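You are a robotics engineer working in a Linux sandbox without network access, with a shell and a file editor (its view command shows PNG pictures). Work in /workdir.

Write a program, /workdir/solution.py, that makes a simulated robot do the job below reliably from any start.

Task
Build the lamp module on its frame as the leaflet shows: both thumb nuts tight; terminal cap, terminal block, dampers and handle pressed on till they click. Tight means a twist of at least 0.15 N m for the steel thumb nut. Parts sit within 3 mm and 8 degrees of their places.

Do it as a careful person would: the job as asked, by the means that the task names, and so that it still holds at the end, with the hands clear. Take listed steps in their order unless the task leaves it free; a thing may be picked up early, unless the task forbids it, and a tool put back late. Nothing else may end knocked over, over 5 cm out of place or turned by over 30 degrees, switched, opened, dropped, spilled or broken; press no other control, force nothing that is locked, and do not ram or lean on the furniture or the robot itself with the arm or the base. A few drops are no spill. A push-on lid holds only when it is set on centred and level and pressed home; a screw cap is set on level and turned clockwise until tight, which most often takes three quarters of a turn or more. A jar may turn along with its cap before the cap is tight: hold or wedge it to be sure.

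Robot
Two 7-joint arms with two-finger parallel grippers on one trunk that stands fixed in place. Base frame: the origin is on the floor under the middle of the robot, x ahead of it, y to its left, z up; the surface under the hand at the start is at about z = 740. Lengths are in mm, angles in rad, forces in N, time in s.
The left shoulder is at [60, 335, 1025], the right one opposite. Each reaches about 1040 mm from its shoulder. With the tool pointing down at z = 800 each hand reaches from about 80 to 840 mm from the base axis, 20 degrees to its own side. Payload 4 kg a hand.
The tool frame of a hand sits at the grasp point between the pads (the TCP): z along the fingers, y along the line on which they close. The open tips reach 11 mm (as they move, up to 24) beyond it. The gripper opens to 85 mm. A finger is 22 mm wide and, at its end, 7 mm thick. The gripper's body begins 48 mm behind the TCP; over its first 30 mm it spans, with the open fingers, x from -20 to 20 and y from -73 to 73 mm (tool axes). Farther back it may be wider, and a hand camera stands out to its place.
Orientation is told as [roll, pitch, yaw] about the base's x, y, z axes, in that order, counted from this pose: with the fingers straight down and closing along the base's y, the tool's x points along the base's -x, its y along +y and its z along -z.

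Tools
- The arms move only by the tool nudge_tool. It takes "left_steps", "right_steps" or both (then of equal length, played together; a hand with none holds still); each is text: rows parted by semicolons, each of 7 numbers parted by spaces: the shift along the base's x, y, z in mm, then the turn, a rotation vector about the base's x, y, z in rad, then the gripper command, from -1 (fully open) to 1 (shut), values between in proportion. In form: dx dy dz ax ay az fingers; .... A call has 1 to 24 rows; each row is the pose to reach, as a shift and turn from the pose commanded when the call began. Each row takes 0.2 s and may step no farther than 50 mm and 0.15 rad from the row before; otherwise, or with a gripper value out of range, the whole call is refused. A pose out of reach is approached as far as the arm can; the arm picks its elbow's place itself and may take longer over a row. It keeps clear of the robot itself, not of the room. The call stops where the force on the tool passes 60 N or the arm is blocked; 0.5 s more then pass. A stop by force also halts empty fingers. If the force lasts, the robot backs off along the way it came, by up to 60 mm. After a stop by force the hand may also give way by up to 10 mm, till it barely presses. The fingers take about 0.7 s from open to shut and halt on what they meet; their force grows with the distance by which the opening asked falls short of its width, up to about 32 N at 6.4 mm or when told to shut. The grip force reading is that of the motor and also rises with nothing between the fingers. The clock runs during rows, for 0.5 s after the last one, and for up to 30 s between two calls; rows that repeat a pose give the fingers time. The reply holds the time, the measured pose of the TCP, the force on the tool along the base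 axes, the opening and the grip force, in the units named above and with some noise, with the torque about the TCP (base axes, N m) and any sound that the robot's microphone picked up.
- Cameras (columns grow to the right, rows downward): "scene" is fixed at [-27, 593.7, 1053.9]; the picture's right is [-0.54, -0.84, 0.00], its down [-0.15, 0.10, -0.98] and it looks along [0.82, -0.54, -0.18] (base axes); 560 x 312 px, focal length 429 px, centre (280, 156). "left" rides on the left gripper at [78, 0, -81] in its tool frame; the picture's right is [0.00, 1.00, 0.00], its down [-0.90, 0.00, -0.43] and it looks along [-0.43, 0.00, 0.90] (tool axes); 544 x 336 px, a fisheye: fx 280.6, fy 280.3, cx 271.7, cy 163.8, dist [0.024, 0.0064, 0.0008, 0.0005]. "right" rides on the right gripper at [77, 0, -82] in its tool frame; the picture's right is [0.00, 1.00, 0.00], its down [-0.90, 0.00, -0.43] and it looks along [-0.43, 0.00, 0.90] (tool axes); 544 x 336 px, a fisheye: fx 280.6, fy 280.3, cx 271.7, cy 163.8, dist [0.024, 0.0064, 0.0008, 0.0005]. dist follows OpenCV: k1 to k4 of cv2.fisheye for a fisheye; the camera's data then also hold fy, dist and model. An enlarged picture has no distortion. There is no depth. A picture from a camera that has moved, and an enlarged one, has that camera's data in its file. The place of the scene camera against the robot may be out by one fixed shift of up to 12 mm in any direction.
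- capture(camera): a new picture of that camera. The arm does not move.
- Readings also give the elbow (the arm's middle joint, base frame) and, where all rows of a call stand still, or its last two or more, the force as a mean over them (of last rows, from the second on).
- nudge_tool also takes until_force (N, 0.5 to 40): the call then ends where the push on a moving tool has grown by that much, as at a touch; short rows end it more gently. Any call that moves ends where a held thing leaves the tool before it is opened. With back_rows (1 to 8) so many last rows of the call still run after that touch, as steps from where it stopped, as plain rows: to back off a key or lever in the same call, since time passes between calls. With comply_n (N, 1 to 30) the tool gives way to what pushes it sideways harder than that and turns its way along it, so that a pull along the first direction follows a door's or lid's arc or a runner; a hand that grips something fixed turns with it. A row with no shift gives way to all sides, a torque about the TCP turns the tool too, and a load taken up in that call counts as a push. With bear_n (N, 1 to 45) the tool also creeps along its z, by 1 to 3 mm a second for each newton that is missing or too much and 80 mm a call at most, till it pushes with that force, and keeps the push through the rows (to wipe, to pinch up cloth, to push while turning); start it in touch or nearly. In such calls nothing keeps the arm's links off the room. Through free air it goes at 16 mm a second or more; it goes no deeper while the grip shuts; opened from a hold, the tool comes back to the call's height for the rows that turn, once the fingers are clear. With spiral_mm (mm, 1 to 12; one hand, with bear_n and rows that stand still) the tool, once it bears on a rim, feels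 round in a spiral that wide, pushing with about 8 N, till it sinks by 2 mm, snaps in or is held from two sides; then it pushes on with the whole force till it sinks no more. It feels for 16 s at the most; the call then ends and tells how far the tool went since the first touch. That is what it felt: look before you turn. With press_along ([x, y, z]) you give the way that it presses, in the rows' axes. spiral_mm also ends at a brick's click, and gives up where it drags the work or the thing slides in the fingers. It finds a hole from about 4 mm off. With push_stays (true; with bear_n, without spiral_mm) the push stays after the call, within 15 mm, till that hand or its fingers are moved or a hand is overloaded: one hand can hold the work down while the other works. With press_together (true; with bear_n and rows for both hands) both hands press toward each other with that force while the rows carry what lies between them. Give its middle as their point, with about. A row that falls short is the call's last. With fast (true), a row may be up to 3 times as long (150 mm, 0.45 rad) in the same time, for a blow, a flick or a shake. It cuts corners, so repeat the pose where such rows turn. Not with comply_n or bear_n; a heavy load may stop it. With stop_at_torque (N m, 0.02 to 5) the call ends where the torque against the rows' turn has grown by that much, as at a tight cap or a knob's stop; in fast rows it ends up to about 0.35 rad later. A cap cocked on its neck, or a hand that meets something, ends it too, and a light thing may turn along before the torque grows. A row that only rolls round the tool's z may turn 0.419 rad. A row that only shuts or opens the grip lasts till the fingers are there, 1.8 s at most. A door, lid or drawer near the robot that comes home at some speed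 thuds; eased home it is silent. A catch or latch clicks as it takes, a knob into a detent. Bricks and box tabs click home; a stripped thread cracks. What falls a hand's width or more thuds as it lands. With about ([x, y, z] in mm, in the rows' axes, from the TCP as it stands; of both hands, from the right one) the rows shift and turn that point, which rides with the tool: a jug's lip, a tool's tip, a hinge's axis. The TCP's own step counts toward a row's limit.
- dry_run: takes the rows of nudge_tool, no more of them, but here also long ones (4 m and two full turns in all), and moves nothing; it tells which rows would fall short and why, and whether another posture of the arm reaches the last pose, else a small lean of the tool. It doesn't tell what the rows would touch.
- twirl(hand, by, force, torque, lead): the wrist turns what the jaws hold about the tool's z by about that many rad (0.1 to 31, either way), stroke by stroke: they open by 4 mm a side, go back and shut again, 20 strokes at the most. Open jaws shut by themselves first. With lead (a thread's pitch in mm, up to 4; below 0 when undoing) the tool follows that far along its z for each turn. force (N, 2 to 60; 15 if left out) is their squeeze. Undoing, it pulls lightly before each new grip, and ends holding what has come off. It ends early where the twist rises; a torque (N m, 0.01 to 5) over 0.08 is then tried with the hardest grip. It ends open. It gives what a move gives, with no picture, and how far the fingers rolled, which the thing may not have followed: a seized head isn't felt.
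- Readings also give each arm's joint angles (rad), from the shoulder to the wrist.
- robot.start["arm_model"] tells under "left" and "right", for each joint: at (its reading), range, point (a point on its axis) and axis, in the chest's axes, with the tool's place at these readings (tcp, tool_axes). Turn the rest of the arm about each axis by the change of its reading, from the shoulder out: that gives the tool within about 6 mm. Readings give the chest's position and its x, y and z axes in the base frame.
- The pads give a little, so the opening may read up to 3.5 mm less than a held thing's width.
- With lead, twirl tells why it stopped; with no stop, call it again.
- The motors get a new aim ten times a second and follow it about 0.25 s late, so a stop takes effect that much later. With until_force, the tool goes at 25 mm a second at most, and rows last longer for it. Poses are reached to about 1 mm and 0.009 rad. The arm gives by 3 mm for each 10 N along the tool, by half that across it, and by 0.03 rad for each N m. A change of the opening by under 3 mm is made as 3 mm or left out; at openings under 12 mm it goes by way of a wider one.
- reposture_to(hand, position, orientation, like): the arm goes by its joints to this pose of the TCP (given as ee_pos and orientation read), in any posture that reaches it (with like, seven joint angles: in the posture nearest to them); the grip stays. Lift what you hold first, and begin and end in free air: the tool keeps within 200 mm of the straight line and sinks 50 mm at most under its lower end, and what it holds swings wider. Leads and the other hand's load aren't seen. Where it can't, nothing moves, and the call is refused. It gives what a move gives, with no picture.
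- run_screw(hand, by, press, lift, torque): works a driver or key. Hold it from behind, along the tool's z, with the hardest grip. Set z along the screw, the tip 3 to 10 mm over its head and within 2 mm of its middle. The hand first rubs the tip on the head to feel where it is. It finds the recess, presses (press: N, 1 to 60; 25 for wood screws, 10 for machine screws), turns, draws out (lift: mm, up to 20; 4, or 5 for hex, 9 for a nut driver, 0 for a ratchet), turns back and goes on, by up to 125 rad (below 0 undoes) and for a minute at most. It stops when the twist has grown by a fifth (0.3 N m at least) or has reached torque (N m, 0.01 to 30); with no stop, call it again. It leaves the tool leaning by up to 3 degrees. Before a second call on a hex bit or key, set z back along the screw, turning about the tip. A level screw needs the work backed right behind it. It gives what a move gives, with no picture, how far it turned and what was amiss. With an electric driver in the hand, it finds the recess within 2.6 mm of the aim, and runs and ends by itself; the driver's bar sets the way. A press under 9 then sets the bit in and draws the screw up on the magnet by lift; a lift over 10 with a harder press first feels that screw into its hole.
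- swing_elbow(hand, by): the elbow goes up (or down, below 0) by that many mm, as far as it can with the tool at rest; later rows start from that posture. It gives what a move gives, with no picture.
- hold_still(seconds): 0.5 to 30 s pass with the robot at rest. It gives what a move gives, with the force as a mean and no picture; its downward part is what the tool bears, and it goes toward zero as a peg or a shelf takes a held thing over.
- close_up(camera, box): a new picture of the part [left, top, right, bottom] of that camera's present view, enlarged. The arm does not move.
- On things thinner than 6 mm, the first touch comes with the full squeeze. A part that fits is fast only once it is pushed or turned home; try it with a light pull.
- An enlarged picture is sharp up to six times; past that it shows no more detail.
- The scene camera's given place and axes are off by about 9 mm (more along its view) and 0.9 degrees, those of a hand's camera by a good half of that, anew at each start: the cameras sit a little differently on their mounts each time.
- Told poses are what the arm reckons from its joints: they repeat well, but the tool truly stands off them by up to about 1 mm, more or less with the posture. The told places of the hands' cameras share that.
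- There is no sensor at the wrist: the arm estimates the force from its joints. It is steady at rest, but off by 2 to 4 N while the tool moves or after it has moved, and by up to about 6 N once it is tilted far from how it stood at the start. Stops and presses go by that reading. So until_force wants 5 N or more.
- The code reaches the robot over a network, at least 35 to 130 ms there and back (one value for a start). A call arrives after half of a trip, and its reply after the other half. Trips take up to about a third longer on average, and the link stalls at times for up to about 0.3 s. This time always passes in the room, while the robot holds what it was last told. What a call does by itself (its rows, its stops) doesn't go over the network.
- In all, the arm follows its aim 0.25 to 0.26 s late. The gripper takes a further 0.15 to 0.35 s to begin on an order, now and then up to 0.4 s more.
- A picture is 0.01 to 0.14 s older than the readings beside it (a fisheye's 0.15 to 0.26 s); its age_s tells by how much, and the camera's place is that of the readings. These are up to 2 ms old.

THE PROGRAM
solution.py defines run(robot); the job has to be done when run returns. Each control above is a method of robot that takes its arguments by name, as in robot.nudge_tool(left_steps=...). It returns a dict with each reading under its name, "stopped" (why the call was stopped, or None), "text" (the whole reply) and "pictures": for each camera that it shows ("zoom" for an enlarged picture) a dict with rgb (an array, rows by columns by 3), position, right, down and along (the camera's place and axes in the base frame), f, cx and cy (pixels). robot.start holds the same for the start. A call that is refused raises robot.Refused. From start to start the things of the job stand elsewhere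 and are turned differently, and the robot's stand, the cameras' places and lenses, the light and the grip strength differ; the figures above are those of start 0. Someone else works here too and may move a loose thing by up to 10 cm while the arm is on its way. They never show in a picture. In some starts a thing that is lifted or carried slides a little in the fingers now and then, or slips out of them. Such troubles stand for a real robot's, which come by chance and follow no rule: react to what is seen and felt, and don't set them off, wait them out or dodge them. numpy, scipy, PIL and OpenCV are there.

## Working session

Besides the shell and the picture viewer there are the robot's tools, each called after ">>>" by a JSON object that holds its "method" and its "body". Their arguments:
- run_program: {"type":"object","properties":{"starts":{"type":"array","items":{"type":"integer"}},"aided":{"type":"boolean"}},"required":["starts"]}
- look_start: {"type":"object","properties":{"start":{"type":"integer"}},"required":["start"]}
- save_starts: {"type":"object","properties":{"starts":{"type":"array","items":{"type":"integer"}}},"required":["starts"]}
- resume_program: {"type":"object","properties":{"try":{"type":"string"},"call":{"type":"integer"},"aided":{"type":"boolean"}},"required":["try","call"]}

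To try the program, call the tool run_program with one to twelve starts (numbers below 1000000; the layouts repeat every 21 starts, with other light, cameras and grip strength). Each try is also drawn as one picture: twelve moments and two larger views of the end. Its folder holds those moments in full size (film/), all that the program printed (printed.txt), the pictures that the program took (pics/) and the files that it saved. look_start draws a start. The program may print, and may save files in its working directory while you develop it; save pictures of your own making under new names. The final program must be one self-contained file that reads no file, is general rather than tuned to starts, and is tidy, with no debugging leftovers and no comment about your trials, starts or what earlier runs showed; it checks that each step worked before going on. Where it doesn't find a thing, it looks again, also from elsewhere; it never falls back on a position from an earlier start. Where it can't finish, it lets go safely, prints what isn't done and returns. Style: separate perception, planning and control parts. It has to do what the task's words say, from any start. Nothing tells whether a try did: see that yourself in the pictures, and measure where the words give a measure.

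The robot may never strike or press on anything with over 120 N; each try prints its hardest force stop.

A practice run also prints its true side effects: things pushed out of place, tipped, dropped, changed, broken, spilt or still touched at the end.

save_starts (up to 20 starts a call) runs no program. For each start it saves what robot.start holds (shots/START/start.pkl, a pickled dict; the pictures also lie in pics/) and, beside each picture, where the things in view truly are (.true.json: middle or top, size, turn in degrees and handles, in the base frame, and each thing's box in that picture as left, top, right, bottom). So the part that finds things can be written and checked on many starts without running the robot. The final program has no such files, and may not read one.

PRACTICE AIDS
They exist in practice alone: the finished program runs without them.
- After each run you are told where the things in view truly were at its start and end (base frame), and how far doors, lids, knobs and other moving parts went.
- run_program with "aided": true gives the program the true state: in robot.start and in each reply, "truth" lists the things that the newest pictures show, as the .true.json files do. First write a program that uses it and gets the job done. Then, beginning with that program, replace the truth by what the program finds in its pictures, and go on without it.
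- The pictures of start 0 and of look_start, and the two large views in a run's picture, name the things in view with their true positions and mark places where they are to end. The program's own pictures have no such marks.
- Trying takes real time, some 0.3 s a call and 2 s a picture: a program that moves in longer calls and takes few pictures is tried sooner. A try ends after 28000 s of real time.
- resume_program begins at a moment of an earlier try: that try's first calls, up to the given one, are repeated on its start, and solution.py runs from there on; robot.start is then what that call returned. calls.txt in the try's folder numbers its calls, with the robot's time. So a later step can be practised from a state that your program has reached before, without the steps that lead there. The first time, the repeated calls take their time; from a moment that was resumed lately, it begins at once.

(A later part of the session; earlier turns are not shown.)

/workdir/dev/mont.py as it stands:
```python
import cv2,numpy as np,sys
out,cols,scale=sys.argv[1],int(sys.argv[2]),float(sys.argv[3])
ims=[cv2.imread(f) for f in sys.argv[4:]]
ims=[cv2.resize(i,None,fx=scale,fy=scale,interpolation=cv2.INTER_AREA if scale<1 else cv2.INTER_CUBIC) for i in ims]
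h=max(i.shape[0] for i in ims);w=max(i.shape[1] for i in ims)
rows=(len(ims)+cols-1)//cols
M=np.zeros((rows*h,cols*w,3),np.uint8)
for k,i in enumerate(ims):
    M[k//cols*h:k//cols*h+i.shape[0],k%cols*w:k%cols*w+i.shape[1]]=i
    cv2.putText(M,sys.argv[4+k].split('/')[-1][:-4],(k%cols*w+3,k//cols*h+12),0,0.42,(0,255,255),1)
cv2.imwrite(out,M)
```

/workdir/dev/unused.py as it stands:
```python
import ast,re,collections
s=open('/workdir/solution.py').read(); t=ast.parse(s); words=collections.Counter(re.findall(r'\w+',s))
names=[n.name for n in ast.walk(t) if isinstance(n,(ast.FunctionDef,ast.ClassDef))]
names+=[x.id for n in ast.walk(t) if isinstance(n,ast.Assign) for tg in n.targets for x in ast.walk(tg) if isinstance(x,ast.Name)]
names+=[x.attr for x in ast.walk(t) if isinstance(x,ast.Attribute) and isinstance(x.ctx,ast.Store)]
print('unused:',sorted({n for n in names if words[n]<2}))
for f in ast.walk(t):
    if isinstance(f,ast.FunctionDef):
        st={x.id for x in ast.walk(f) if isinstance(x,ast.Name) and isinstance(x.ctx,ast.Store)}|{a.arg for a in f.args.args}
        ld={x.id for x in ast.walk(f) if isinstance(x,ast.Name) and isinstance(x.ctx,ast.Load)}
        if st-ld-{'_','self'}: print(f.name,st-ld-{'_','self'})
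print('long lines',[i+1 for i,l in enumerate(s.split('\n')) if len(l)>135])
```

```bash
cd /workdir && cat src/f_plan.py
```

```text
# ======================================================================================================
# Planning: reach, clearance and the choice of a grasp
# ======================================================================================================

SIDES = {"left": 1, "right": -1}
WRIST_LENGTH = 309.5        # from the wrist joint to the TCP
WRIST_REACH = 722.0         # from the shoulder, with the elbow still a little bent
YAW_RANGE = 2.3             # either way from the middle of the last joint's range
MOST_TILT = 0.99            # of the tool from the vertical


def wrist_offset(side, tools):
    return tools[..., :3, 3] - WRIST_LENGTH * tools[..., :3, 2] - [60, 335 * SIDES[side], 1025]


def middle_yaw(side, tools):
    offset = wrist_offset(side, tools)
    return 2.75 * SIDES[side] + np.arctan2(offset[..., 1], offset[..., 0])


def wrist_roll(side, tools):
    """How far the last joint stands from the middle of its range."""
    return wrap(yaw_of(tools @ DOWN) - middle_yaw(side, tools))


def within_reach(side, tools, reach=WRIST_REACH):
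    """Leans tool poses about their TCP until the arm reaches them.  Returns them with the angles that took."""
    tools, total = np.array(tools).reshape(-1, 4, 4), 0.0
    for _ in range(3):
        offset = wrist_offset(side, tools)
        distance = np.linalg.norm(offset, axis=1, keepdims=True)
        axis = np.cross(tools[:, :3, 2], offset / distance)
        turn = axis / ((axis ** 2).sum(1, keepdims=True) + 1e-3) * np.maximum(distance - reach, 0) / WRIST_LENGTH
        tools[:, :3, :3] = Rotation.from_rotvec(turn).as_matrix() @ tools[:, :3, :3]
        total = total + np.linalg.norm(turn, axis=1)
    return tools, total


def posture_costs(side, tools, most_lean):
    """The nearest poses that the arm reaches, and how awkward each is; infinite where it can't be done."""
    distance = np.linalg.norm(wrist_offset(side, tools), axis=-1).ravel()
    reached, lean = within_reach(side, tools)
    offset, roll = wrist_offset(side, reached), np.abs(wrist_roll(side, reached))
    outward = (reached[:, :2, 2] * offset[:, :2]).sum(1) / np.linalg.norm(offset[:, :2], axis=1)
    cost = (np.clip(distance - 690, 0, 32) / 35) ** 2 + (lean / 0.04) ** 2 + (np.maximum(roll - 1.5, 0) / 1.2) ** 2
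    tilt = tilt_of(reached @ DOWN)
    cost += (np.maximum(tilt - 0.65, 0) / 0.2) ** 2
    cost[(lean > most_lean) | (roll > YAW_RANGE) | (outward < -0.4) | (tilt > MOST_TILT)] = np.inf
    return reached.reshape(tools.shape), cost.reshape(tools.shape[:-2])


def wire_points(points, spacing):
    """Points along all edges of a convex solid."""
    corners = ConvexHull(points).simplices
    pairs = np.unique(np.sort(np.vstack([corners[:, :2], corners[:, 1:], corners[:, ::2]]), axis=1), axis=0)
    return np.vstack([np.linspace(a, b, int(norm(b - a) / spacing) + 2) for a, b in points[pairs]])


def thinned(points, spacing):
    return points[np.unique((points / spacing).round(), axis=0, return_index=True)[1]]


@functools.lru_cache(maxsize=64)
def hand_cloud(*gaps):
    """Points that outline the hand at each of these openings, in tool axes."""
    clouds = [wire_points(solid, spacing) for gap in gaps for s in BOTH
              for solid, spacing in zip(finger_solids(gap, s, corner=0), (2.5, 2.5, 4, 6))]
    return thinned(np.vstack(clouds + [wire_points(solid, 9) for solid in HAND_BODY]), 1.5)


class Relief:
    """The heights of all that stands round a site, grown by several margins."""

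    CELL, HALF = 0.5, 160
    MARGINS = ((0.5, 0.5), (1.5, 1.2), (3.0, 1.8), (6.0, 2.4))      # sideways and upward
    COSTS = (0.0, 0.4, 1.5, 4.0, np.inf)                            # by the number of margins broken

    def __init__(self, spot, obstacles):
        self.corner = spot[:2] - self.HALF
        heights = np.full((int(2 * self.HALF / self.CELL),) * 2, TABLE, np.float32)
        for shape, place in obstacles:
            for body, planes in zip(shape.bodies, shape.planes):
                self._raise(heights, apply(place, body), planes @ inverse(place))
        sizes = [2 * int(side / self.CELL) + 1 for side, _ in self.MARGINS]
        self.levels = np.dstack([cv2.dilate(heights, cv2.getStructuringElement(cv2.MORPH_ELLIPSE, (size, size))) + up
                                 for size, (_, up) in zip(sizes, self.MARGINS)])

    def _cells(self, points):
        return np.clip(((points[:, :2] - self.corner) / self.CELL).round().astype(int), 0, int(2 * self.HALF / self.CELL) - 1)

    def _raise(self, heights, points, planes):
        cells = self._cells(points)
        window = np.s_[cells[:, 0].min():cells[:, 0].max() + 1, cells[:, 1].min():cells[:, 1].max() + 1]
        spots = np.moveaxis(np.mgrid[window], 0, -1) * self.CELL + self.corner
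        slant = np.where(np.abs(planes[:, 2]) < 1e-6, 1e-6, planes[:, 2])
        crossing = -(spots @ planes[:, :2].T + planes[:, 3]) / slant
        top, bottom = crossing[..., slant > 0].min(-1), crossing[..., slant < 0].max(-1)
        heights[window] = np.maximum(heights[window], np.where(top > bottom, top, -np.inf))

    def rise_needed(self, points):
        """How far the points have to go up to keep each of the margins."""
        cells = self._cells(points)
        return (self.levels[cells[:, 0], cells[:, 1]] - points[:, 2:]).max(0)

    def cost(self, tool, cloud):
        return self.COSTS[int((self.rise_needed(apply(tool, cloud)) > 0).sum())]


@dataclasses.dataclass
class Grasp:
    """Where the tool stands on a part.  A width of zero is a touch with the shut finger tips."""
    part_tool: np.ndarray
    width: float
    cost: float

    @property
    def open_gap(self):
        return min(max(self.width + 10, 14), 85)

    @property
    def release_gap(self):
        return max(self.width + 5.4, 13) if self.width else 0


def pad_contacts(faces, lean, tips, pad_half):
    """For finger tips at these places on the faces: the area that a pad covers, how far that lies off centre and up the pad."""
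    along = np.arange(-faces.half_length, faces.half_length + 0.1)
    spots = np.array(list(itertools.product(along, [0], np.arange(faces.low + 0.25, faces.high, 0.5))))
    on_pad = (spots - tips[:, None]) @ (pose(turn=(0, lean, 0)) @ DOWN)[:3, :3]
    covered = (np.abs(on_pad[..., 0]) < pad_half) & (on_pad[..., 2] < -0.5) & (on_pad[..., 2] > -36)
    count = covered.sum(1) + 1e-9
    off_centre = np.abs(covered @ spots[:, 0]) + 0.6 * np.abs((covered * on_pad[..., 0]).sum(1))
    return count * 0.5 * max(1, 8 / len(along)), off_centre / count, (covered * -on_pad[..., 2]).max(1)


def grasp_at(faces, lean, tip, cost):
    return Grasp(faces.place @ pose(tip, (0, lean, 0)) @ DOWN @ pose((0, 0, -tip_depth(faces.width))), faces.width, cost)


@functools.lru_cache(maxsize=None)
def grasps_of(kind, most_lean=0.65):
    """The grasps that put enough of the pads on the part.  Deep, central, upright ones that the camera sees from above are best."""
    found = []
    for faces, lean in itertools.product(kind.faces, grid((most_lean, 0.09))[:, 0]):
        offsets = [0.0] if kind is NUT else grid((faces.half_length + 6, 2 if faces.half_length < 12 else 4))[:, 0]
        tips = np.array(list(itertools.product(offsets, [0], np.arange(faces.high - 3, max(faces.low - 3, faces.high - 19), -1.5))))
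        areas, off_centre, depths = pad_contacts(faces, lean, tips, 8.5 if faces.half_length else 6.5)
        costs = 90 / areas + (off_centre / (10 if kind.fastening == "loose" else 5)) ** 2 + (np.maximum(6.5 - depths, 0) / 1.6) ** 2
        costs += 2 * (lean != 0) + (lean / 0.2) ** 2 if kind is NUT else (lean / 0.55) ** 2 + 0.6 * (0.66 - lean) ** 2
        usable = (areas >= 35) & (tips[:, 2] - 11 * abs(np.sin(lean)) >= faces.floor)
        found += [grasp_at(faces, lean, tip, cost) for tip, cost in zip(tips[usable], costs[usable])]
    return found


def regrasps(faces, ends):
    """Grasps from any side, by a corner of the pads if need be, that stay off the bench top at these poses of the part."""
    ends = np.array(ends) @ faces.place
    tips = grid((faces.half_length + 9, 1), (0, 1), (faces.high / 2 + 6, 1)) + (0, 0, faces.high / 2)
    for lean in np.arange(72) * np.pi / 36:
        if tilt_of(ends @ pose(turn=(0, lean, 0))).max() > MOST_TILT:
            continue
        corners = apply(pose(turn=(0, lean, 0)), box(-11, 11, -faces.width / 2 - 6.6, faces.width / 2 + 6.6, 0, 37))
        room = np.min([apply(end, tips)[:, 2] + (corners @ end[2, :3]).min() for end in ends], 0) - TABLE
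        areas, off_centre, _ = pad_contacts(faces, lean, tips, 10.5)
        costs = 40 / areas + (off_centre / 12) ** 2 + 1 / np.maximum(room, 0.5) + 8 * (ends[:, 2, 1] ** 2).sum()
        costs[(areas < 6) | (room < 0.55)] = np.inf
        for _ in range(12):
            best = costs.argmin()
            if costs[best] < np.inf:
                yield grasp_at(faces, lean, tips[best], costs[best])
            costs[np.linalg.norm(tips - tips[best], axis=1) < 3] = np.inf


def pinches(thing):
    """Grasps on any piece of a part that stands out, however it lies.  The fingers close along one of its axes."""
    kind = thing.kind
    cloud = thinned(np.vstack([wire_points(body, 1.0) for body in kind.shape.bodies[:kind.bearing]]) - kind.centre, 0.6)
    ways = [*ALL_ROUND[::1 if kind.is_round else 6], *[pose(turn=(s * np.pi / 2, 0, 0)) for s in BOTH]]
    for way, lean in itertools.product(ways, np.arange(36) * np.pi / 18):
        axes = pose(kind.centre) @ way @ pose(turn=(0, lean, 0))
        slope = abs((thing.place @ axes)[2, 1])
        if tilt_of(thing.place @ axes @ DOWN) > 0.8:
            continue
        x, y, z = (cloud @ axes[:3, :3]).T
        for across, depth in itertools.product(np.arange(x.min() - 6, x.max() + 6, 3), (2.5, 4, 6, 8, 11, 14)):
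            tip = z[np.abs(x - across) < 10.5].min() + depth
            between, round_about = ((np.abs(x - across) < 10.5 + more) & (z < tip - 0.3 + more) for more in (0, 1.5))
            low, high = y[between].min(), y[between].max()
            if not 2.5 < high - low < 70 or np.ptp(y[round_about]) > high - low + 0.7 or depth * slope > 3.5:
                continue
            ends = np.array([np.column_stack([x, z])[between & (np.abs(y - side) < 0.3)].mean(0) for side in (low, high)])
            if norm(ends[0] - ends[1]) < 2 + 0.15 * (high - low):
                yield Grasp(axes @ pose((across, (low + high) / 2, tip - tip_depth(high - low))), round(high - low, 1),
                            (norm(ends.mean(0)) / 15) ** 2 + 12 / (tip - ends[:, 1].max()) ** 0.5 + (slope / 0.4) ** 2)


def touch(spot, lean, cost):
    """Shut finger tips that lean by so much and bear on a spot with their lowest edge."""
    return Grasp(pose(spot, (0, lean, 0)) @ DOWN @ pose((11 * np.sign(lean), 0, -tip_depth(0))), 0.0, cost)


@dataclasses.dataclass
class Site:
    """Where a grasp has to work: the poses that the part may have there, and what stands round it."""
    places: np.ndarray
    relief: Relief
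    is_pick: bool = False
    extra_costs: np.ndarray = 0.0
    sweep: tuple = (0.0,)           # the part is turned through these angles there
    other_hand: cKDTree = None

    def options(self, side, grasps):
        """Tool poses by grasp, place and angle of the sweep; costs by grasp and place."""
        places = self.places[:, None] @ np.array([upright(0, 0, 0, angle) for angle in self.sweep])
        tools = places[None] @ np.array([grasp.part_tool for grasp in grasps])[:, None, None]
        tools, costs = posture_costs(side, tools, 0.14 if self.is_pick else 0.03)
        return tools, costs.max(2) + self.extra_costs

    def crowding(self, tool, cloud):
        cost = self.relief.cost(tool, cloud)
        if self.other_hand is not None and cost < np.inf:
            room = self.other_hand.query(apply(tool, cloud[::5]), distance_upper_bound=50)[0].min()
            cost += (max(50 - room, 0) / 15) ** 2 if room > 20 else np.inf
        return cost

    def best(self, grasp, tools, costs, bound):
        """The cheapest of one grasp's options once clearance is counted: (cost, number)."""
        cloud = hand_cloud(grasp.width, grasp.open_gap if self.is_pick else grasp.release_gap)
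        best = (np.inf, 0)
        for number in np.argsort(costs):
            if costs[number] >= min(bound, best[0]):
                break
            best = min(best, (costs[number] + max(self.crowding(tool, cloud) for tool in tools[number]), number))
        return best


@dataclasses.dataclass
class Plan:
    side: str
    grasp: Grasp
    places: list        # the part's pose at each site
    cost: float

    @property
    def tool(self):
        """The tool's pose at the first site."""
        return within_reach(self.side, self.places[0] @ self.grasp.part_tool)[0][0]


def plan_grasp(grasps, sites, sides=tuple(SIDES)):
    """The best hand and grasp that work at all the sites, or None."""
    plan, bound = None, 40.0
    options = {side: [site.options(side, grasps) for site in sites] for side in sides}
    least = [(grasp.cost + sum(costs[k].min() for _, costs in options[side]), side, k)
             for side in sides for k, grasp in enumerate(grasps)]
    for cost, side, k in sorted(least):
        if cost >= bound:
            break
        places = []
        for site, (tools, costs) in reversed(list(zip(sites, options[side]))):
            cost -= costs[k].min()
            site_cost, number = site.best(grasps[k], tools[k], costs[k], bound - cost)
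            cost += site_cost
            places.insert(0, site.places[number])
            if cost >= bound:
                break
        else:
            plan, bound = Plan(side, grasps[k], places, cost), cost
    return plan


# ======================================================================================================
# Planning: the moves of the job
# ======================================================================================================

HANDY_FRAME = (660, 50, -1.68)      # place and yaw at which both hands reach all of the frame
MOST_SHIFT, MOST_TURN = 36.0, 0.33  # so far the frame may be drawn from where it stood
STROKES = ((0.7, -0.7), (0.7, -0.1), (0.1, -0.7))     # from where to where a nut may be turned with one grip
ALL_ROUND = np.array([upright(0, 0, 0, k * np.pi / 12) for k in range(24)])
HOLDING_SPOTS = [(-68, 0, FLOOR), (-75, 0, FLOOR), (76, -7.15, 16), (76, -32.85, 16)]


def relief_round(bench, spot, without=None):
    return Relief(spot, bench.solids(spot, without))


def plan_lookout(side, mount, spot, distance=330):
    """A tool pose from which the camera looks down on a spot of the bench, past the fingers."""
    sight = apply(mount, distance * np.array([0, -np.sin(0.27), np.cos(0.27)]))
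    for lean in np.arange(0.2, 0.8, 0.05):
        tool = pose(turn=(0, -lean, 0)) @ upright(0, 0, 0, np.pi) @ DOWN
        tool[:3, 3] = (*spot, TABLE) - apply(tool, sight)
        if norm(wrist_offset(side, tool)) < 690:
            break
    return tool


def plan_side_views(mounts, spot):
    """Hands with their poses for slanting looks at a spot, from up to four sides."""
    turns = np.array([pose(turn=(0, -lean, 0)) @ way @ DOWN for lean in (0, 0.2, 0.4, 0.6) for way in ALL_ROUND])
    options = []
    for (side, mount), bearing, slant in itertools.product(mounts.items(), np.arange(24) * np.pi / 12, (0.75, 0.6, 0.45)):
        sight = -(TABLE + 205 - spot[2]) * np.array([np.tan(slant) * np.cos(bearing), np.tan(slant) * np.sin(bearing), 1])
        tools = turns.copy()
        tools[:, :3, 3] = spot - sight - turns[:, :3, :3] @ mount[:3, 3]
        across, down, along = (sight @ (tools @ mount)[:, :3, :3]).T
        costs = posture_costs(side, tools, 0.0)[1] + (across / along) ** 2 + tilt_of(tools @ DOWN) + 12 * (0.75 - slant)
        costs[(np.abs(across) > 0.7 * along) | (np.abs(down / along + 0.2) > 0.2) | (tools[:, 2, 3] < TABLE + 118)] = np.inf
        options.append((costs.min() + (spot[1] * SIDES[side] < -100), bearing, side, tools[costs.argmin()]))
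    chosen = []
    for cost, bearing, side, tool in sorted(options, key=lambda option: option[0]):
        if cost < np.inf and all(abs(wrap(bearing - other[1])) > 1.2 for other in chosen):
            chosen.append((side, bearing, tool))
    return [(side, tool) for side, _, tool in sorted(chosen[:4], key=lambda view: view[:2])]


def footprint(thing, spacing=5):
    corners = cv2.convexHull(thing.points[:, :2].astype(np.float32))[:, 0]
    return np.vstack([np.linspace(a, b, int(norm(b - a) / spacing) + 2) for a, b in zip(corners, np.roll(corners, 1, 0))])


def plan_frame_place(bench):
    """Where to draw the frame so that the hands reach it well, clear of the other things; None if it may stay."""
    start, yaw = bench.frame.place[:2, 3], yaw_of(bench.frame.place)
    outline = apply(inverse(bench.frame.place), np.insert(footprint(bench.frame), 2, TABLE, 1))
    others = cKDTree(np.vstack([footprint(thing) for thing in bench.loose + [bench.holder] if thing]))

    def cost(change):
        x, y, heading = *(start + change[:2]), yaw + change[2]
        room = min(others.query(apply(upright(*(start + share * change[:2]), 0, yaw + share * change[2]), outline)[:, :2])[0].min()
                   for share in (0.35, 0.7, 1))
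        unhandy = (max(x - HANDY_FRAME[0], 0) / 25) ** 2 + ((y - HANDY_FRAME[1]) / 40) ** 2
        unhandy += (wrap(heading - HANDY_FRAME[2], np.pi) / 0.22) ** 2
        return unhandy + (max(30 - room, 0) / 8) ** 2 + 100 * (room < 8) + norm(change[:2]) / 60 + abs(change[2])

    changes = [change for change in grid((MOST_SHIFT, 7), (MOST_SHIFT, 7), (MOST_TURN, 0.11)) if norm(change[:2]) <= MOST_SHIFT]
    best = min(changes, key=cost)
    return upright(*(start + best[:2]), TABLE, yaw + best[2]) if cost(best) < cost(np.zeros(3)) - 1.0 else None


def seat_site(bench, kind, goal, without=None):
    """The ways in which a part may be let go in its seat; the plate also a little above it."""
    drops = (0, 2, 4, 6) if kind is PLATE else (0,)
    return Site(np.array([raised(goal @ way, drop) for drop in drops for way in kind.turns]),
                relief_round(bench, goal[:3, 3], without), extra_costs=0.3 * np.repeat(drops, kind.ways))


def pick_site(bench, thing):
    return Site(thing.ways, relief_round(bench, thing.middle, thing), is_pick=True)


def plan_transfer(bench, thing, goal):
    """Hand and grasp that take a thing from where it is to the goal, or None."""
    return plan_grasp(grasps_of(thing.kind), [pick_site(bench, thing), seat_site(bench, thing.kind, goal, thing)])


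def plan_setting_in(bench, side, load, grasp, goal):
    """Which way round, and how far above its seat, a part is let go that lies so in the hand; None if that grasp won't do."""
    return plan_grasp([Grasp(inverse(load.place), grasp.width, 0.0)], [seat_site(bench, load.kind, goal)], [side])


def free_spots(bench, near, without=None, count=3):
    """Spots on the bench top with room for a hand round them, the handiest first."""
    spots = grid((120, 15), (330, 15)) + (640, 40)
    others = cKDTree(np.vstack([footprint(thing) for thing in bench.things() if thing is not without]))
    room = others.query(spots)[0]
    frame_outline = footprint(bench.frame).astype(np.float32)
    on_frame = np.array([cv2.pointPolygonTest(frame_outline, tuple(spot), False) >= 0 for spot in spots])
    costs = np.linalg.norm(spots - near[:2], axis=1) + 8 * np.maximum(85 - room, 0) + np.maximum(spots[:, 0] - 620, 0) + 1e4 * on_frame
    return spots[np.argsort(costs)[:count]]


def resting_sites(bench, thing):
    """Sites at free spots where a part may be put down: first standing, then tipped as it is."""
    for attitude, spot in itertools.product((np.eye(4), pose(turn=turn_of(thing.place))), free_spots(bench, thing.middle, thing)):
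        yield Site(upright(*spot, TABLE - thing.kind.lowest(attitude)) @ ALL_ROUND @ attitude, relief_round(bench, spot, thing))


def plan_putting_down(bench, side, held, load, width):
    """Where to put down the part in hand."""
    for site in resting_sites(bench, held):
        plan = plan_grasp([Grasp(inverse(load.place), width, 0.0)], [site], [side])
        if plan:
            return plan.places[0]
    return site.places[0]


def plan_freeing(bench, thing):
    """A move that takes a part from a tight corner to a free spot, or None."""
    pick = Site(thing.place[None], relief_round(bench, thing.middle, thing), is_pick=True)
    grasps = list(pinches(thing))
    return next(filter(None, (plan_grasp(grasps, [pick, site]) for site in resting_sites(bench, thing))), None) if grasps else None


def plan_relaying(bench, thing):
    """A move to a free spot that stands a part up; failing that, one that lays it handier for the next.  None if there is neither."""
    kind, pick = thing.kind, pick_site(bench, thing)
    spot = free_spots(bench, thing.middle, thing)[0]
    relief = relief_round(bench, spot, thing)
    for tips in ([STANDING], [tip for tip in kind.tips if tip != OVER]):
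        plans = []
        for tip in tips:
            laid = Thing(kind, upright(*spot, TABLE) @ kind.lying(tip))
            grasps = [grasp for faces in kind.faces for ends in itertools.product(thing.ways[:4], laid.ways[:4])
                      for grasp in regrasps(faces, ends)]
            places = np.array([upright(*spot, 0) @ way @ upright(*-spot, 0) @ place for way in ALL_ROUND for place in laid.ways[:4]])
            away = 1 + places[:, 0, 2]      # with its top toward the robot it is easiest to stand up
            plans += [plan_grasp(grasps, [pick, Site(places, relief, extra_costs=4 * away)])] if grasps else []
        if any(plans):
            return min(filter(None, plans), key=lambda plan: plan.cost)
    return None


def plan_press(bench, thing, goal, sides=tuple(SIDES)):
    """Where shut finger tips press on the top of a part, once that is down in its seat."""
    top = thing.kind.height
    touches = [touch((x, y, top), 0.0, (x / 7) ** 2 + (y / 4) ** 2) for x, y in grid((8, 2), (4, 2))]
    touches += [touch((x, y, top), lean, 0.5 + (x / 2) ** 2 + (y / 4) ** 2 + (lean / 0.4) ** 2)
                for x, y, lean in grid((4, 1), (4, 2), (0.6, 0.1)) if lean]
    return plan_grasp(touches, [Site(upright(*thing.place[:2, 3], goal[2, 3]) @ ALL_ROUND, relief_round(bench, thing.middle, thing))], sides)


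def plan_turning(bench, nut):
    """The nearer hand's grasp on a nut (or None) and the longest stroke that it can make there."""
    frame = bench.frame.place
    side = "left" if nut.middle[1] > frame[1, 3] else "right"
    places = np.array([upright(*nut.place[:3, 3], yaw_of(frame) + turn) for turn in (0, np.pi)])
    relief = relief_round(bench, nut.middle, nut)
    for strokes in (STROKES[:1], STROKES[1:]):
        plans = [(plan_grasp(grasps_of(NUT), [Site(places, relief, sweep=(*stroke, 0))], [side]), stroke) for stroke in strokes]
        if any(plan for plan, _ in plans):
            return min(plans, key=lambda pair: pair[0].cost if pair[0] else np.inf)
    return None, None


def plan_holding(bench, turning, stroke):
    """Where the other hand holds down the frame's far end, clear of the hand that turns."""
    frame, cloud = bench.frame.place, hand_cloud(turning.grasp.release_gap)
    swept = np.vstack([apply(turning.places[0] @ upright(0, 0, 0, angle) @ turning.grasp.part_tool, cloud)
                       for angle in np.linspace(*stroke, 7)])
    spots = [spot for spot in HOLDING_SPOTS if spot[0] * (inverse(frame) @ turning.places[0])[0, 3] < 0]
    site = Site(np.array([frame @ pose(spot) @ way for spot in spots for way in ALL_ROUND]),
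                relief_round(bench, apply(frame, spots[0])), other_hand=cKDTree(swept))
    touches = [touch((0, 0, 3), lean, (lean / 0.6) ** 2) for lean in grid((0.8, 0.1))[:, 0]]
    return plan_grasp(touches, [site], [side for side in SIDES if side != turning.side])
```

```bash
cd /workdir && ls; ls tries | tail -20 2>/dev/null; cat dev/sup.py; cat dev/mk.sh; cat dev/sum.py; python3 dev/unused.py
```

```text
dev
pics
runs
shots
solution.py
src
start0
import re,glob,sys,collections,numpy as np
D=collections.defaultdict(list)
for run in sys.argv[1:]:
  for d in sorted(glob.glob(f'/workdir/runs/{run}*/')):
    best={}
    for m in re.finditer(r'fit@(\d+) (\w+) .* s=([\d.]+)',open(d+'log.txt').read()):
        k=(int(m.group(1)),m.group(2)); best[k]=max(best.get(k,0),float(m.group(3)))
    for (n,name),s in best.items(): D[name].append((s,'%s#%d'%(d.split('start')[1][:-1],n)))
for name,v in D.items():
    v.sort(); print(name,len(v),'med %.2f'%np.median([s for s,_ in v]),' '.join('%.2f(%s)'%x for x in v[:8]))
#!/bin/bash
# mk.sh ["python line"...]: dev build with extra lines appended
cd /workdir; printf '%s\n' "$@" > /tmp/extra.py; python3 dev/build.py dev/devhooks.py /tmp/extra.py && python3 -c "import solution"
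# sum.py run... : one line per run
import re,sys,glob
import numpy as np
for run in sys.argv[1:]:
  for d in sorted(glob.glob(f'/workdir/runs/{run}*/')):
    L=open(d+'log.txt').read().split('\n'); out=[]; cur=None; tries=0; name=''
    for i,l in enumerate(L):
        if l.startswith('MOUNT'): name=l.split(' (')[0].split()[-1][:4]; tries=0
        if l.startswith('  GRIP'): cur=None
        m=re.match(r'\s+load #(\d+) \((.*)\)',l)
        if m:
            v=np.array([float(x) for x in m.group(2).replace('|','').split()])
            if cur is not None:
                e=v-cur
                if abs(e[2])>.9 or abs(e[3])>.03 or abs(e[0])>.9: out.append('%s#%s slid[%.1f %.1f %.2f]'%(name,m.group(1),e[0],e[2],e[3]))
            cur=v
        if re.search(r"'until_force': 8",l):
            tries+=1
            if tries==2: out.append(f'{name}:RETRY'+l.split()[0])
            elif tries>2: out[-1]+='+'
        if l.startswith('    press'):
            f=[x for x in l.split()[1:]]; s=[x for x in f if '*' in x]
            out.append('p'+(s[0].split(',')[2][:-1] if s else 'NONE'))
        if l.startswith('!!'): out.append(f'!{name}{l.split()[2]}('+l.split(': ',1)[1].replace('the ','')[:38]+')')
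        if l.startswith('Traceback'): out.append('CRASH')
    print(d.split('/')[-2][-2:],*out)
unused: ['UP', 'run']
long lines [254, 1028, 1581]ls: cannot access 'tries': No such file or directory
```

```bash
cd /workdir && python3 dev/sup.py 024_ | cut -c1-260; ls runs/024_start72 | head -30; ls runs/024_start72 | grep -i "325"
```

```text
frame 708 med 0.65 0.52(81#1359) 0.54(81#1307) 0.54(81#1320) 0.54(82#765) 0.55(82#757) 0.56(71#356) 0.56(73#693) 0.56(78#326)
glass 58 med 0.80 0.02(75#73) 0.02(81#72) 0.67(72#77) 0.72(72#86) 0.72(73#83) 0.73(72#72) 0.73(75#180) 0.73(82#71)
lamp 71 med 0.77 0.59(77#435) 0.60(82#556) 0.63(75#543) 0.64(76#474) 0.64(76#481) 0.65(72#588) 0.65(78#468) 0.69(79#447)
screen 115 med 0.76 0.63(79#183) 0.63(81#292) 0.64(75#287) 0.64(76#139) 0.66(71#196) 0.66(72#183) 0.66(80#167) 0.68(76#193)
plate 61 med 0.72 0.64(81#411) 0.65(73#210) 0.66(71#201) 0.66(77#192) 0.67(73#201) 0.67(76#203) 0.67(76#213) 0.67(81#416)
nut 238 med 0.54 0.41(81#861) 0.42(72#325) 0.42(81#749) 0.44(72#465) 0.44(81#978) 0.45(81#973) 0.46(75#420) 0.46(76#298)
cap 67 med 0.84 0.71(79#440) 0.72(81#1116) 0.74(77#424) 0.75(75#531) 0.76(72#576) 0.77(72#581) 0.77(75#541) 0.77(76#462)
duct 55 med 0.77 0.58(79#492) 0.62(78#510) 0.64(77#476) 0.65(79#482) 0.66(76#523) 0.67(71#524) 0.67(80#453) 0.68(73#473)
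block 67 med 0.86 0.73(77#495) 0.76(73#506) 0.78(79#510) 0.80(72#652) 0.80(73#510) 0.80(75#604) 0.80(77#504) 0.80(82#624)
card 52 med 0.82 0.72(73#569) 0.77(73#559) 0.78(77#548) 0.79(77#563) 0.79(81#1230) 0.80(71#587) 0.80(73#549) 0.80(75#666)
damper 126 med 0.81 0.63(72#740) 0.64(72#732) 0.65(71#625) 0.65(76#626) 0.66(72#785) 0.67(71#631) 0.68(72#723) 0.68(73#588)
handle 60 med 0.90 0.83(73#683) 0.83(81#1349) 0.84(72#824) 0.84(75#767) 0.85(77#656) 0.85(80#667) 0.85(82#794) 0.86(73#692)
all.txt
calls.txt
film.png
fits.pkl
log.txt
o0048_frame.jpg
o0052_frame.jpg
o0057_frame.jpg
o0062_frame.jpg
o0067_frame.jpg
o0072_glass.jpg
o0077_glass.jpg
o0081_glass.jpg
o0082_frame.jpg
o0086_glass.jpg
o0087_frame.jpg
o0095_frame.jpg
o0096_glass.jpg
o0101_lamp.jpg
o0106_lamp.jpg
o0110_lamp.jpg
o0111_frame.jpg
o0115_lamp.jpg
o0116_frame.jpg
o0120_lamp.jpg
o0121_frame.jpg
o0126_frame.jpg
o0127_lamp.jpg
o0132_screen.jpg
o0137_screen.jpg
o0325_nut.jpg
p0325.pkl
```

```bash
cd /workdir && cat src/c_view.py src/d_find.py; grep -n "NUT_SHAPE" -A3 src/b_models.py; cat dev/devhooks.py
```

```text
# ======================================================================================================
# Perception: pictures and edge fitting
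# ======================================================================================================

def told_camera(picture):
    axes = np.column_stack([picture["right"], picture["down"], picture["along"]])
    return pose(picture["position"], Rotation.from_matrix(axes).as_rotvec())


# Colours as log(R/G), log(B/G) and log brightness, each less that of the bench top.
COLOURS = {"bench": (0, 0, 0), "black": (0.32, 0.2, -0.7), "grey": (0.31, 0.19, 0.1), "cream": (0.36, 0, 0.25),
           "lilac": (0.52, 0.5, 0.35), "blue": (-0.18, 0.74, -0.3), "red": (1.3, 0.13, -0.4),
           "orange": (1.06, -0.52, -0.3), "yellow": (0.54, -0.66, -0.3), "green": (-0.6, -0.36, -0.4)}
BENCH_TINT = (-0.31, -0.22)


class View:
    """One picture of a hand camera, with the poses that camera and tool had for it."""

    def __init__(self, picture, told_mount, mount, gap, datum=0.0):
        self.rgb = np.ascontiguousarray(picture["rgb"][:, :, :3])
        self.focal = np.array([picture["f"], picture.get("fy", picture["f"])], float)
        self.centre = np.array([picture["cx"], picture["cy"]], float) - 0.5
        self.distortion = np.array(picture["dist"], float) if picture.get("model") == "fisheye" else None
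        self.tool = raised(told_camera(picture) @ inverse(told_mount), datum)
        self.camera = self.tool @ mount
        self.gap = gap
        self.tone = cv2.GaussianBlur(np.sqrt(self.rgb.astype(np.float32) + 8), (0, 0), 0.8)

    def edge_field(self):
        """Thinned edges as vectors at twice their angle, so that both signs of contrast count alike."""
        slopes = [cv2.Sobel(self.tone, cv2.CV_32F, *way, scale=1 / 8) for way in ((1, 0), (0, 1))]
        dx, dy = (2 * slope - slope.mean(2, keepdims=True) for slope in slopes)
        power = (dx * dx + dy * dy).mean(2)
        peak = cv2.dilate(power, np.ones((3, 3), np.uint8)) + 1e-9
        weight = (power / peak) ** 2 / (peak + 0.2 ** 2)
        return np.dstack([(dx * dx - dy * dy).mean(2) * weight, 2 * (dx * dy).mean(2) * weight])

    def colours(self):
        """Each pixel's number in COLOURS; -1 on the fingers."""
        level = np.log(cv2.GaussianBlur(self.rgb.astype(np.float32), (0, 0), 1.0) + 4)
        tints = np.dstack([level[..., 0] - level[..., 1], level[..., 2] - level[..., 1], level.mean(2)])
        on_bench = np.linalg.norm(tints[..., :2] - BENCH_TINT, axis=2) < 0.2
        tints -= np.median(tints[on_bench], 0) if on_bench.mean() > 0.03 else (*BENCH_TINT, 4.7)
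        numbers = np.argmin([(((tints - colour) * (1, 1, 0.35)) ** 2).sum(2) for colour in COLOURS.values()], 0)
        fingers = self.cover([apply(self.tool, body) for body in fingers_shape(self.gap).bodies], 9)
        return np.where(fingers, -1, numbers)

    def mask(self, colours):
        return np.isin(self.colours, [list(COLOURS).index(name) for name in colours])

    def blots(self, colours, opening, closing, blanked=False):
        """Outlines of what has these colours, but not that of the bench top; specks and gaps (px) are smoothed away."""
        mask = (self.mask(colours) & (self.colours > 0) & np.logical_not(blanked)).astype(np.uint8)
        for operation, size in ((cv2.MORPH_OPEN, opening), (cv2.MORPH_CLOSE, closing)):
            mask = cv2.morphologyEx(mask, operation, np.ones((size, size), np.uint8))
        return [contour[:, 0] for contour in cv2.findContours(mask, cv2.RETR_EXTERNAL, cv2.CHAIN_APPROX_NONE)[0]]

    def outline(self, points):
        return cv2.convexHull(np.clip(self.project(points), -4000, 4000).astype(np.float32))[:, 0]

    def cover(self, bodies, margin=0):
        """The pixels that these convex bodies cover."""
        covered = np.zeros(self.rgb.shape[:2], np.uint8)
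        for body in bodies:
            cv2.fillConvexPoly(covered, self.outline(body).round().astype(np.int32), 1)
        return cv2.dilate(covered, np.ones((2 * margin + 1,) * 2, np.uint8)) > 0

    def at_height(self, pixels, height):
        """The points at that height which these pixels of an enlarged picture show."""
        rays = np.column_stack([(np.atleast_2d(pixels) - self.centre) / self.focal, np.ones(len(np.atleast_2d(pixels)))])
        rays = rays @ self.camera[:3, :3].T
        return self.camera[:3, 3] + rays * (height - self.camera[2, 3]) / rays[:, 2:]

    def pixels(self, points):
        """Picture places of points given in the camera's axes."""
        if self.distortion is None:
            return points[:, :2] / np.maximum(points[:, 2:], 1e-3) * self.focal + self.centre
        return fisheye_pixels(points, self.focal, self.centre, self.distortion)

    def project(self, points):
        return self.pixels(apply(inverse(self.camera), np.atleast_2d(points)))

    def screens(self, others):
        """All that may hide an edge, the fingers too, each with its pose in the camera's axes."""
        return [(shape, inverse(self.camera) @ place) for shape, place in [(fingers_shape(self.gap), self.tool), *others]]

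    def contains(self, pixels, border=2):
        return ((pixels > border) & (pixels < np.array(self.rgb.shape[1::-1]) - 1 - border)).all(-1)


def fisheye_pixels(points, focal, centre, distortion):
    off_axis = np.maximum(np.hypot(points[:, 0], points[:, 1]), 1e-9)
    angle = np.arctan2(off_axis, points[:, 2])
    bent = angle * np.polyval([*distortion[::-1], 1.0], angle ** 2)
    return points[:, :2] * (bent / off_axis)[:, None] * focal + centre


def sample(image, pixels):
    pixels = pixels.astype(np.float32)
    return cv2.remap(image, pixels[..., 0], pixels[..., 1], cv2.INTER_LINEAR, borderMode=cv2.BORDER_REPLICATE)


class Trace:
    """The edges of a shape laid over one view, with the picture's edge strength across each of them."""

    STEP = 0.5

    def __init__(self, view, shape, camera_shape, screens, reach_mm, spacing_px=6):
        scale = view.focal[0] / norm(apply(camera_shape, shape.points.mean(0)))
        self.view, self.shape, self.scale = view, shape, scale
        edges, fractions = shape.edge_samples(inverse(camera_shape)[:3, 3], spacing_px / scale)
        points = apply(camera_shape, shape.at(edges, fractions))
        keep = view.contains(view.pixels(points), 4) & (points[:, 2] > 20)
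        for screen, camera_screen in screens:
            screen_camera = inverse(camera_screen)
            keep[keep] = ~screen.hides(screen_camera[:3, 3], apply(screen_camera, points[keep]), margin=0.4)
        self.edges, self.fractions = edges[keep], fractions[keep]
        self.points = shape.at(self.edges, self.fractions)
        self.pixels = view.pixels(points[keep])
        ahead = view.pixels(apply(camera_shape, shape.at(self.edges, self.fractions + 0.01))) - self.pixels
        tangents = ahead / np.maximum(np.linalg.norm(ahead, axis=1, keepdims=True), 1e-12)
        self.normals = tangents[:, ::-1] * [1, -1]
        count = int(np.ceil(max(reach_mm * scale, 5) / self.STEP))
        self.offsets = np.arange(-count, count + 1) * self.STEP
        self.strength = self._strength(tangents, count) if len(self.edges) else np.zeros((0, 2 * count + 1))

    def _strength(self, tangents, count):
        across = np.arange(-count - 2, count + 3) * self.STEP
        lines = self.pixels[:, None] + self.normals[:, None] * across[:, None]
        tone = sum(sample(self.view.tone, lines + k * tangents[:, None]) for k in (-2.4, -1.2, 0, 1.2, 2.4)) / 5
        slope = (tone[:, 4:] - tone[:, :-4]) / (4 * self.STEP)
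        grey = slope.mean(2)
        slope = np.sqrt(grey ** 2 + 4 * slope.var(2))
        peak = cv2.dilate(slope, np.ones((1, 7), np.uint8))
        return (slope / np.maximum(peak, 1e-6)) ** 6 * peak ** 2 / (peak ** 2 + 0.15 ** 2)

    def shift(self, camera_shape, points=None):
        """How far each sample moves across its edge when the shape takes another pose."""
        moved = self.view.pixels(apply(camera_shape, self.points if points is None else points))
        return ((moved - self.pixels) * self.normals).sum(1)

    def pull(self, shift, width):
        """Where the picture draws each sample to, and how firmly (0 to 1)."""
        weight = self.strength * np.exp(-0.5 * ((self.offsets - shift[:, None]) / width) ** 2)
        total = weight.sum(1) + 1e-9
        return weight @ self.offsets / total, total / (total + 0.8)

    def support(self, shift, width=1.2):
        """Each sample's edge strength (0 to 1) at its place."""
        return (self.strength * np.exp(-0.5 * ((self.offsets - shift[:, None]) / width) ** 2)).max(1, initial=0)


def fit_edges(scene, spread, reach_mm, guess=None):
    """Finds the values that lay model edges best onto picture edges.

    scene(values) lists (view, shape, camera_shape, screens); the values are expected within `spread` of zero.
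    Returns the values and, for each entry of the scene, the share of its edges that the picture bears out.
    """
    spread = np.array(spread, float)
    values = np.zeros(len(spread)) if guess is None else np.array(guess, float)
    while True:
        traces = [Trace(*entry, reach_mm) for entry in scene(values)]
        nudged = [scene(values + 1e-3 * step) for step in np.diag(spread)]
        slopes = [np.column_stack([trace.shift(entries[k][2]) for entries in nudged]) / 1e-3
                  for k, trace in enumerate(traces)]
        change = np.zeros(len(spread))
        for share in (0.5, 0.5, 0.4, 0.4, 0.3, 0.3, 0.2, 0.2, 0.15, 0.15):
            normal, gradient = np.eye(len(spread)), -values / spread
            for trace, slope in zip(traces, slopes):
                width = max(share * reach_mm * trace.scale, 1.2)
                goal, firmness = trace.pull(slope @ change, width)
                weighted = slope.T * firmness / (4 * width ** 2)
                normal, gradient = normal + weighted @ slope, gradient + weighted @ goal
            change = np.linalg.solve(normal, gradient)
        values = values + change * spread
        if reach_mm <= 0.6:
            return values, [float(t.support(s @ change).sum() / max(len(s), 12)) for t, s in zip(traces, slopes)]
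        reach_mm = max(reach_mm / 2, 0.6)


def match_edges(view, shape, camera_shape, changes, blur_mm, screens=()):
    """Scores many poses (camera_shape @ change) by how well the shape's edges meet edges of like direction."""
    trace = Trace(view, shape, camera_shape, screens, 0.6, 10)
    if len(trace.points) < 8:
        return np.zeros(len(changes))
    chosen = np.linspace(0, len(trace.points) - 1, min(len(trace.points), 160)).astype(int)
    points, normals = trace.points[chosen], trace.normals[chosen]
    field = cv2.GaussianBlur(view.edge_field, (0, 0), max(blur_mm * trace.scale, 0.8))
    tried = camera_shape @ changes
    moved = points @ tried[:, :3, :3].transpose(0, 2, 1) + tried[:, None, :3, 3]
    found = sample(field, view.pixels(moved.reshape(-1, 3)).reshape(len(tried), -1, 2))
    doubled = np.column_stack([normals[:, 0] ** 2 - normals[:, 1] ** 2, 2 * normals[:, 0] * normals[:, 1]])
    return np.sqrt(np.maximum((found * doubled).sum(2), 0)).mean(1)


# ======================================================================================================
# Perception: the camera's mount, things on the bench, the part in the hand
# ======================================================================================================

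def fit_mount(views, told_mount):
    """The camera's true pose in the tool, from views of the fingers.  Returns it with the edges' support."""
    camera_tool, fingers = inverse(told_mount), [fingers_shape(view.gap) for view in views]
    offsets = grid((15, 1.5), (15, 1.5), (18, 3))
    changes = inverse(camera_tool) @ poses(np.hstack([offsets, 0 * offsets])) @ camera_tool
    scores = sum(match_edges(view, shape, camera_tool, changes, 0.8) for view, shape in zip(views, fingers))

    def placed(values):
        return pose(values[:3]) @ camera_tool @ pose(turn=values[3:])

    def scene(values):
        return [(view, shape, placed(values), ()) for view, shape in zip(views, fingers)]

    values, support = fit_edges(scene, [8, 8, 8, 0.012, 0.012, 0.012], 2.4, [*offsets[scores.argmax()], 0, 0, 0])
    return inverse(placed(values)), min(support)


def locate(views, shape, guess, spread, others=(), search=None, about=None, reach_mm=1.5, tries=1):
    """Refines a thing's pose.  Returns it with the support of its edges.

    `spread` is its doubt as three shifts and three turns in the axes `about` (the base's, at the thing, if not given);
    `search` lists such changes, of which the best `tries` are refined.
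    """
    about = pose(guess[:3, 3]) if about is None else about
    screens = [view.screens(others) for view in views]

    def placed(values):
        return about @ pose(values[:3], values[3:]) @ inverse(about) @ guess

    def scene(values):
        return [(view, shape, inverse(view.camera) @ placed(values), hiding) for view, hiding in zip(views, screens)]

    starts = [None]
    if search is not None:
        changes = inverse(guess) @ about @ poses(search) @ inverse(about) @ guess
        scores = sum(match_edges(*entry[:3], changes, 0.8, entry[3]) for entry in scene(np.zeros(6)))
        starts = search[np.argsort(-scores)[:tries]]
    values, support = max((fit_edges(scene, spread, reach_mm, start) for start in starts), key=lambda fit: sum(fit[1]))
    return placed(values), float(np.mean(support))


def plane_search(shift, turn=0.0, step=1.5, turn_step=0.05):
    """Changes of a pose that keep it on the bench."""
    x, y, yaw = grid((shift, step), (shift, step), (turn, turn_step)).T
    return np.column_stack([x, y, 0 * x, 0 * x, 0 * x, yaw])
74:NUT_SHAPE = Shape([lathe(0, 0, [(7.5, 0), (7.5, 2.65)]), lathe(0, 0, [(5.47, 2.65), (5.47, 20.2)]),
75-             lathe(0, 0, [(11.28, 20.2), (11.28, 30)])], [circle(0, 0, 30, 2.69, 20), circle(0, 0, 0, 2.69, 20)[::-1]])
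76-CAP_SHAPE = plug_shape(7.96, 9.6, 2.9)
77-DUCT_SHAPE = Shape([box(-22, 22, -5.53, 5.53, 0, 32, 0.87)] + [box(-16, 16, -6.4, 6.4, z, z + 1.64) for z in 11.33 + 4 * np.arange(4)],


# ---- dev only -------------------------------------------------------------------------------------------
import pickle, time, base64, traceback
_N = [0]; _T = [0.0]
def _log(*a):
    with open("log.txt", "a") as f: print(*a, file=f)
def _overlay(name, views, shape, place, others):
    for k, view in enumerate(views):
        t = Trace(view, shape, inverse(view.camera) @ place, view.screens(others), 0.6, 3)
        im = view.rgb.copy()
        for p, q in zip(t.pixels, t.support(np.zeros(len(t.pixels)))):
            x, y = p.round().astype(int); im[y, x] = (255, 0, 0) if q < .4 else (255, 255, 0)
        cv2.imwrite(f"o{_N[0]:04d}_{name}{k or ''}.jpg", im[:, :, ::-1], [cv2.IMWRITE_JPEG_QUALITY, 90])
def _shape_name(shape):
    return ([k[:-6].lower() for k, v in globals().items() if v is shape and k.endswith("_SHAPE")] + ["other"])[0]
def _f(m):
    return "(%.2f %.2f %.2f | %.3f %.3f %.3f)" % (*m[:3, 3], m[0, 2], m[1, 2], yaw_of(m))
_locate = locate
def locate(views, shape, guess, spread, others=(), search=None, about=None, **k):
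    place, support = _locate(views, shape, guess, spread, others, search, about, **k)
    if _LOG_FITS[0]:
        name = _shape_name(shape)
        _log(f"      fit@{_N[0]} {name} {_f(place)} d={(place[:3,3]-guess[:3,3]).round(2)} turn={turn_of(place@inverse(guess)).round(3)} s={support:.2f}")
        _overlay(name, views, shape, place, others)
        pickle.dump(dict(views=[(v.number, v.tool, v.camera, v.gap) for v in views], shape=name, guess=guess, spread=spread, place=place, search=search is not None,
                         others=[(_shape_name(s), p) for s, p in others if _shape_name(s) != "other"], about=about), open("fits.pkl", "ab"))
    return place, support
_LOG_FITS = [True]
_view_init = View.__init__
def _vinit(self, picture, *a):
    _view_init(self, picture, *a); self.number = picture.get("number")
View.__init__ = _vinit
def _brief(v):
    if isinstance(v, Thing): return f"{v.kind.name}{_f(v.place)}"
    if isinstance(v, Kind): return v.name
    if isinstance(v, Arm): return v.side
    if isinstance(v, Plan): return f"plan[{v.side} w{v.grasp.width} tip{apply(v.grasp.part_tool,[0,0,tip_depth(v.grasp.width)]).round(1)} lean{np.arcsin(v.grasp.part_tool[2,0]):.2f} c{v.cost:.1f}]"
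    if isinstance(v, np.ndarray) and v.shape == (4, 4): return _f(v)
    if isinstance(v, (tuple, list)) and len(v) < 5: return "(" + " ".join(map(_brief, v)) + ")"
    if isinstance(v, (float, np.floating)): return "%.2f" % v
    return str(v)[:40] if isinstance(v, (str, int, bool, type(None))) else "."
def _trace(owner, name, indent):
    f = getattr(owner, name)
    def g(self, *a, **k):
        if not name.startswith("see_"): _log(" " * indent + f"{name.upper()} #{_N[0]} t={_T[0]:.0f}", *map(_brief, a))
        try: r = f(self, *a, **k)
        except Trouble as t:
            if not hasattr(t, "seen"): t.seen = 1; _log(f"!! TROUBLE #{_N[0]} in {name}: {t}")
            raise
        if r is not None and not isinstance(r, Arm) and name not in ("bring", "set_down") and not name.startswith("see_"): _log(" " * indent + f"{name} ->", _brief(r))
        if name == "see_in_seat": _log(f"  IN_SEAT #{_N[0]}", a[1].kind.name, _f(inverse(r) @ a[1].place))
        if name == "see_load": _log(f"    load #{_N[0]}", _f(a[0].load.place))
        if name == "grip": _log(f"    load #{_N[0]}", _f(r.load.place))
        return r
    setattr(owner, name, g)
for _n in [n for n in vars(Job) if not n.startswith("_") and n not in ("take", "step", "persist", "look_down", "check_load", "let_go", "carry", "choose_part") and callable(getattr(Job, n))]:
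    _trace(Job, _n, 0 if _n in ("mount", "survey") else 2)
_trace(Arm, "calibrate", 2)
for _n in ("see_in_seat", "see_load"): _trace(Eyes, _n, 2)
_entered = Thing.has_entered
def _he(self, goal):
    r = _entered(self, goal)
    if self.error(goal)[0] < 8: _log("    entered?", r, np.round(self.error(goal), 2))
    return r
Thing.has_entered = _he
_line_up = Arm.line_up
def _lu(self, goal, *a):
    e0 = (self.tool - goal)[:3, 3]; n = _N[0]; _line_up(self, goal, *a)
    _log(f"    line_up {e0.round(2)} -> {(self.tool - goal)[:3, 3].round(2)} {turn_of(goal @ inverse(self.tool)).round(3)} in {_N[0] - n}")
Arm.line_up = _lu
_recognise = Bench.recognise
def _rec(self, views, *a):
    _LOG_FITS[0] = False
    pickle.dump(dict(views=[(v.number, v.tool, v.camera, v.gap) for v in views], built=[(k.name, s) for k, s in self.built]), open(f"survey{_N[0]:04d}.pkl", "wb"))
    r = _recognise(self, views, *a); _LOG_FITS[0] = True
    _log("    seen", "; ".join(f"{t.kind.name.split()[-1]} {t.place[0,3]:.0f},{t.place[1,3]:.0f}" + (f" tilt {tilt_of(t.place):.1f}" if tilt_of(t.place) > .1 else "") for t in self.stands() + self.loose), "missing", [k.name for k in self.missing(a[0])], "leads", [(t.kind.name, t.middle.round().tolist()) for t in self.leads])
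    return r
Bench.recognise = _rec
class _Logged:
    def __init__(self, robot):
        self._r, self.start, self.Refused, self.t0, self.record = robot, dict(robot.start), robot.Refused, time.time(), []
        if "left" not in self.start.get("pictures", {}):
            self.start = dict(robot.hold_still(seconds=0.5), pictures={s: robot.capture(camera=s)["pictures"][s] for s in SIDES})
    def __getattr__(self, name):
        def call(**k):
            reply = getattr(self._r, name)(**k)
            if name == "nudge_tool": self.record = self.record[-30:] + [reply]
            _N[0] += 1; _T[0] = reply.get("t", _T[0])
            for p in reply.get("pictures", {}).values():
                p["number"] = _N[0]
                if name in ("close_up", "capture"):
                    pickle.dump(dict(p, rgb=cv2.imencode(".png", p["rgb"])[1]), open(f"p{_N[0]:04d}.pkl", "wb"))
            if "truth" in reply: pickle.dump((_N[0], reply["truth"]), open("truths.pkl", "ab"))
            if name not in ("close_up", "capture"):
                if name != "hold_still": self.side = "left" if "left_steps" in k or k.get("hand") == "left" else "right"
                side = getattr(self, "side", "left")
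                opts = {a: b for a, b in k.items() if not a.endswith("_steps")}
                extra = [l[:130] for l in reply["text"].split("\n") if not l.startswith(("left_", "right_", "t:", "chest", "truth", "left joints", "right joints"))]
                line = f"#{_N[0]} t={reply['t']} {side[0]} {name[:5]} {opts} pos={reply[side+'_ee_pos']} yaw={reply[side+'_orientation'][2]} F={reply[side+'_ft_force']} T={reply[side+'_ft_torque']} gap={reply[side+'_finger_gap']} {extra}"
                with open("all.txt", "a") as f: print(line, file=f)
                if name != "hold_still" and (extra or reply["stopped"]): _log("      " + line)
            return reply
        return call
RESUME = None
_init = Job.__init__
def _b(self, robot):
    _init(self, robot)
    if RESUME:
        self.bench.built, self.steps, self.frame_drawn = STEPS[:RESUME[0]], STEPS[RESUME[0]:RESUME[1]], RESUME[0] > 0
Job.__init__ = _b
_step = Job.step
def _st(self):
    try: _step(self)
    except Trouble: raise
    except Exception: _log(traceback.format_exc()); raise
Job.step = _st
_find_stray = find_stray
def find_stray(views, lead, things):
    _LOG_FITS[0] = False; t0 = time.time()
    thing = _find_stray(views, lead, things); _LOG_FITS[0] = True
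    pickle.dump(dict(n=_N[0], views=[(v.number, v.tool, v.camera, v.gap) for v in views], lead=(lead.kind.name, lead.place), things=[(t.kind.name, t.place) for t in things],
                     found=thing and thing.place), open("strays.pkl", "ab"))
    _log(f"    stray #{_N[0]} views {len(views)} {time.time() - t0:.0f}s", thing and (apply(thing.place, thing.kind.centre).round(1), np.degrees(tilt_of(thing.place)).round()))
    return thing
_press = Arm.press
def _pr(self, *a):
    self.robot.record = []; idle = self.force; _press(self, *a)
    _log("    press", " ".join("%.0f,%.0f,%.0f" % tuple(np.array(r[self.side + "_ft_force"]) - idle) + "*" * ("heard" in r["text"]) for r in self.robot.record))
Arm.press = _pr
_run = run
def run(robot):
    try: _run(_Logged(robot))
    except Exception: _log(traceback.format_exc()); raise
```

```bash
cd /workdir && python3 dev/mont.py /tmp/m.png 3 1 runs/024_start72/o0325_nut.jpg runs/024_start81/o0749_nut.jpg runs/024_start81/o0861_nut.jpg; grep -n "fit@325 " runs/024_start72/log.txt; grep -n "fit@749 \|fit@861 " runs/024_start81/log.txt
```

```text
168:      fit@325 nut (660.52 84.84 767.97 | -0.006 0.006 -1.422) d=[-0.08 -0.19 -0.79] turn=[-0.004 -0.006  0.   ] s=0.42
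244:      fit@749 nut (744.23 299.25 747.22 | -0.666 -0.729 0.829) d=[ 0.25  0.36 -0.09] turn=[ 0.018 -0.016  0.005] s=0.42
259:      fit@861 nut (745.27 299.28 747.09 | -0.669 -0.725 0.822) d=[ 0.9   0.77 -0.07] turn=[ 0.016 -0.012 -0.001] s=0.41
```

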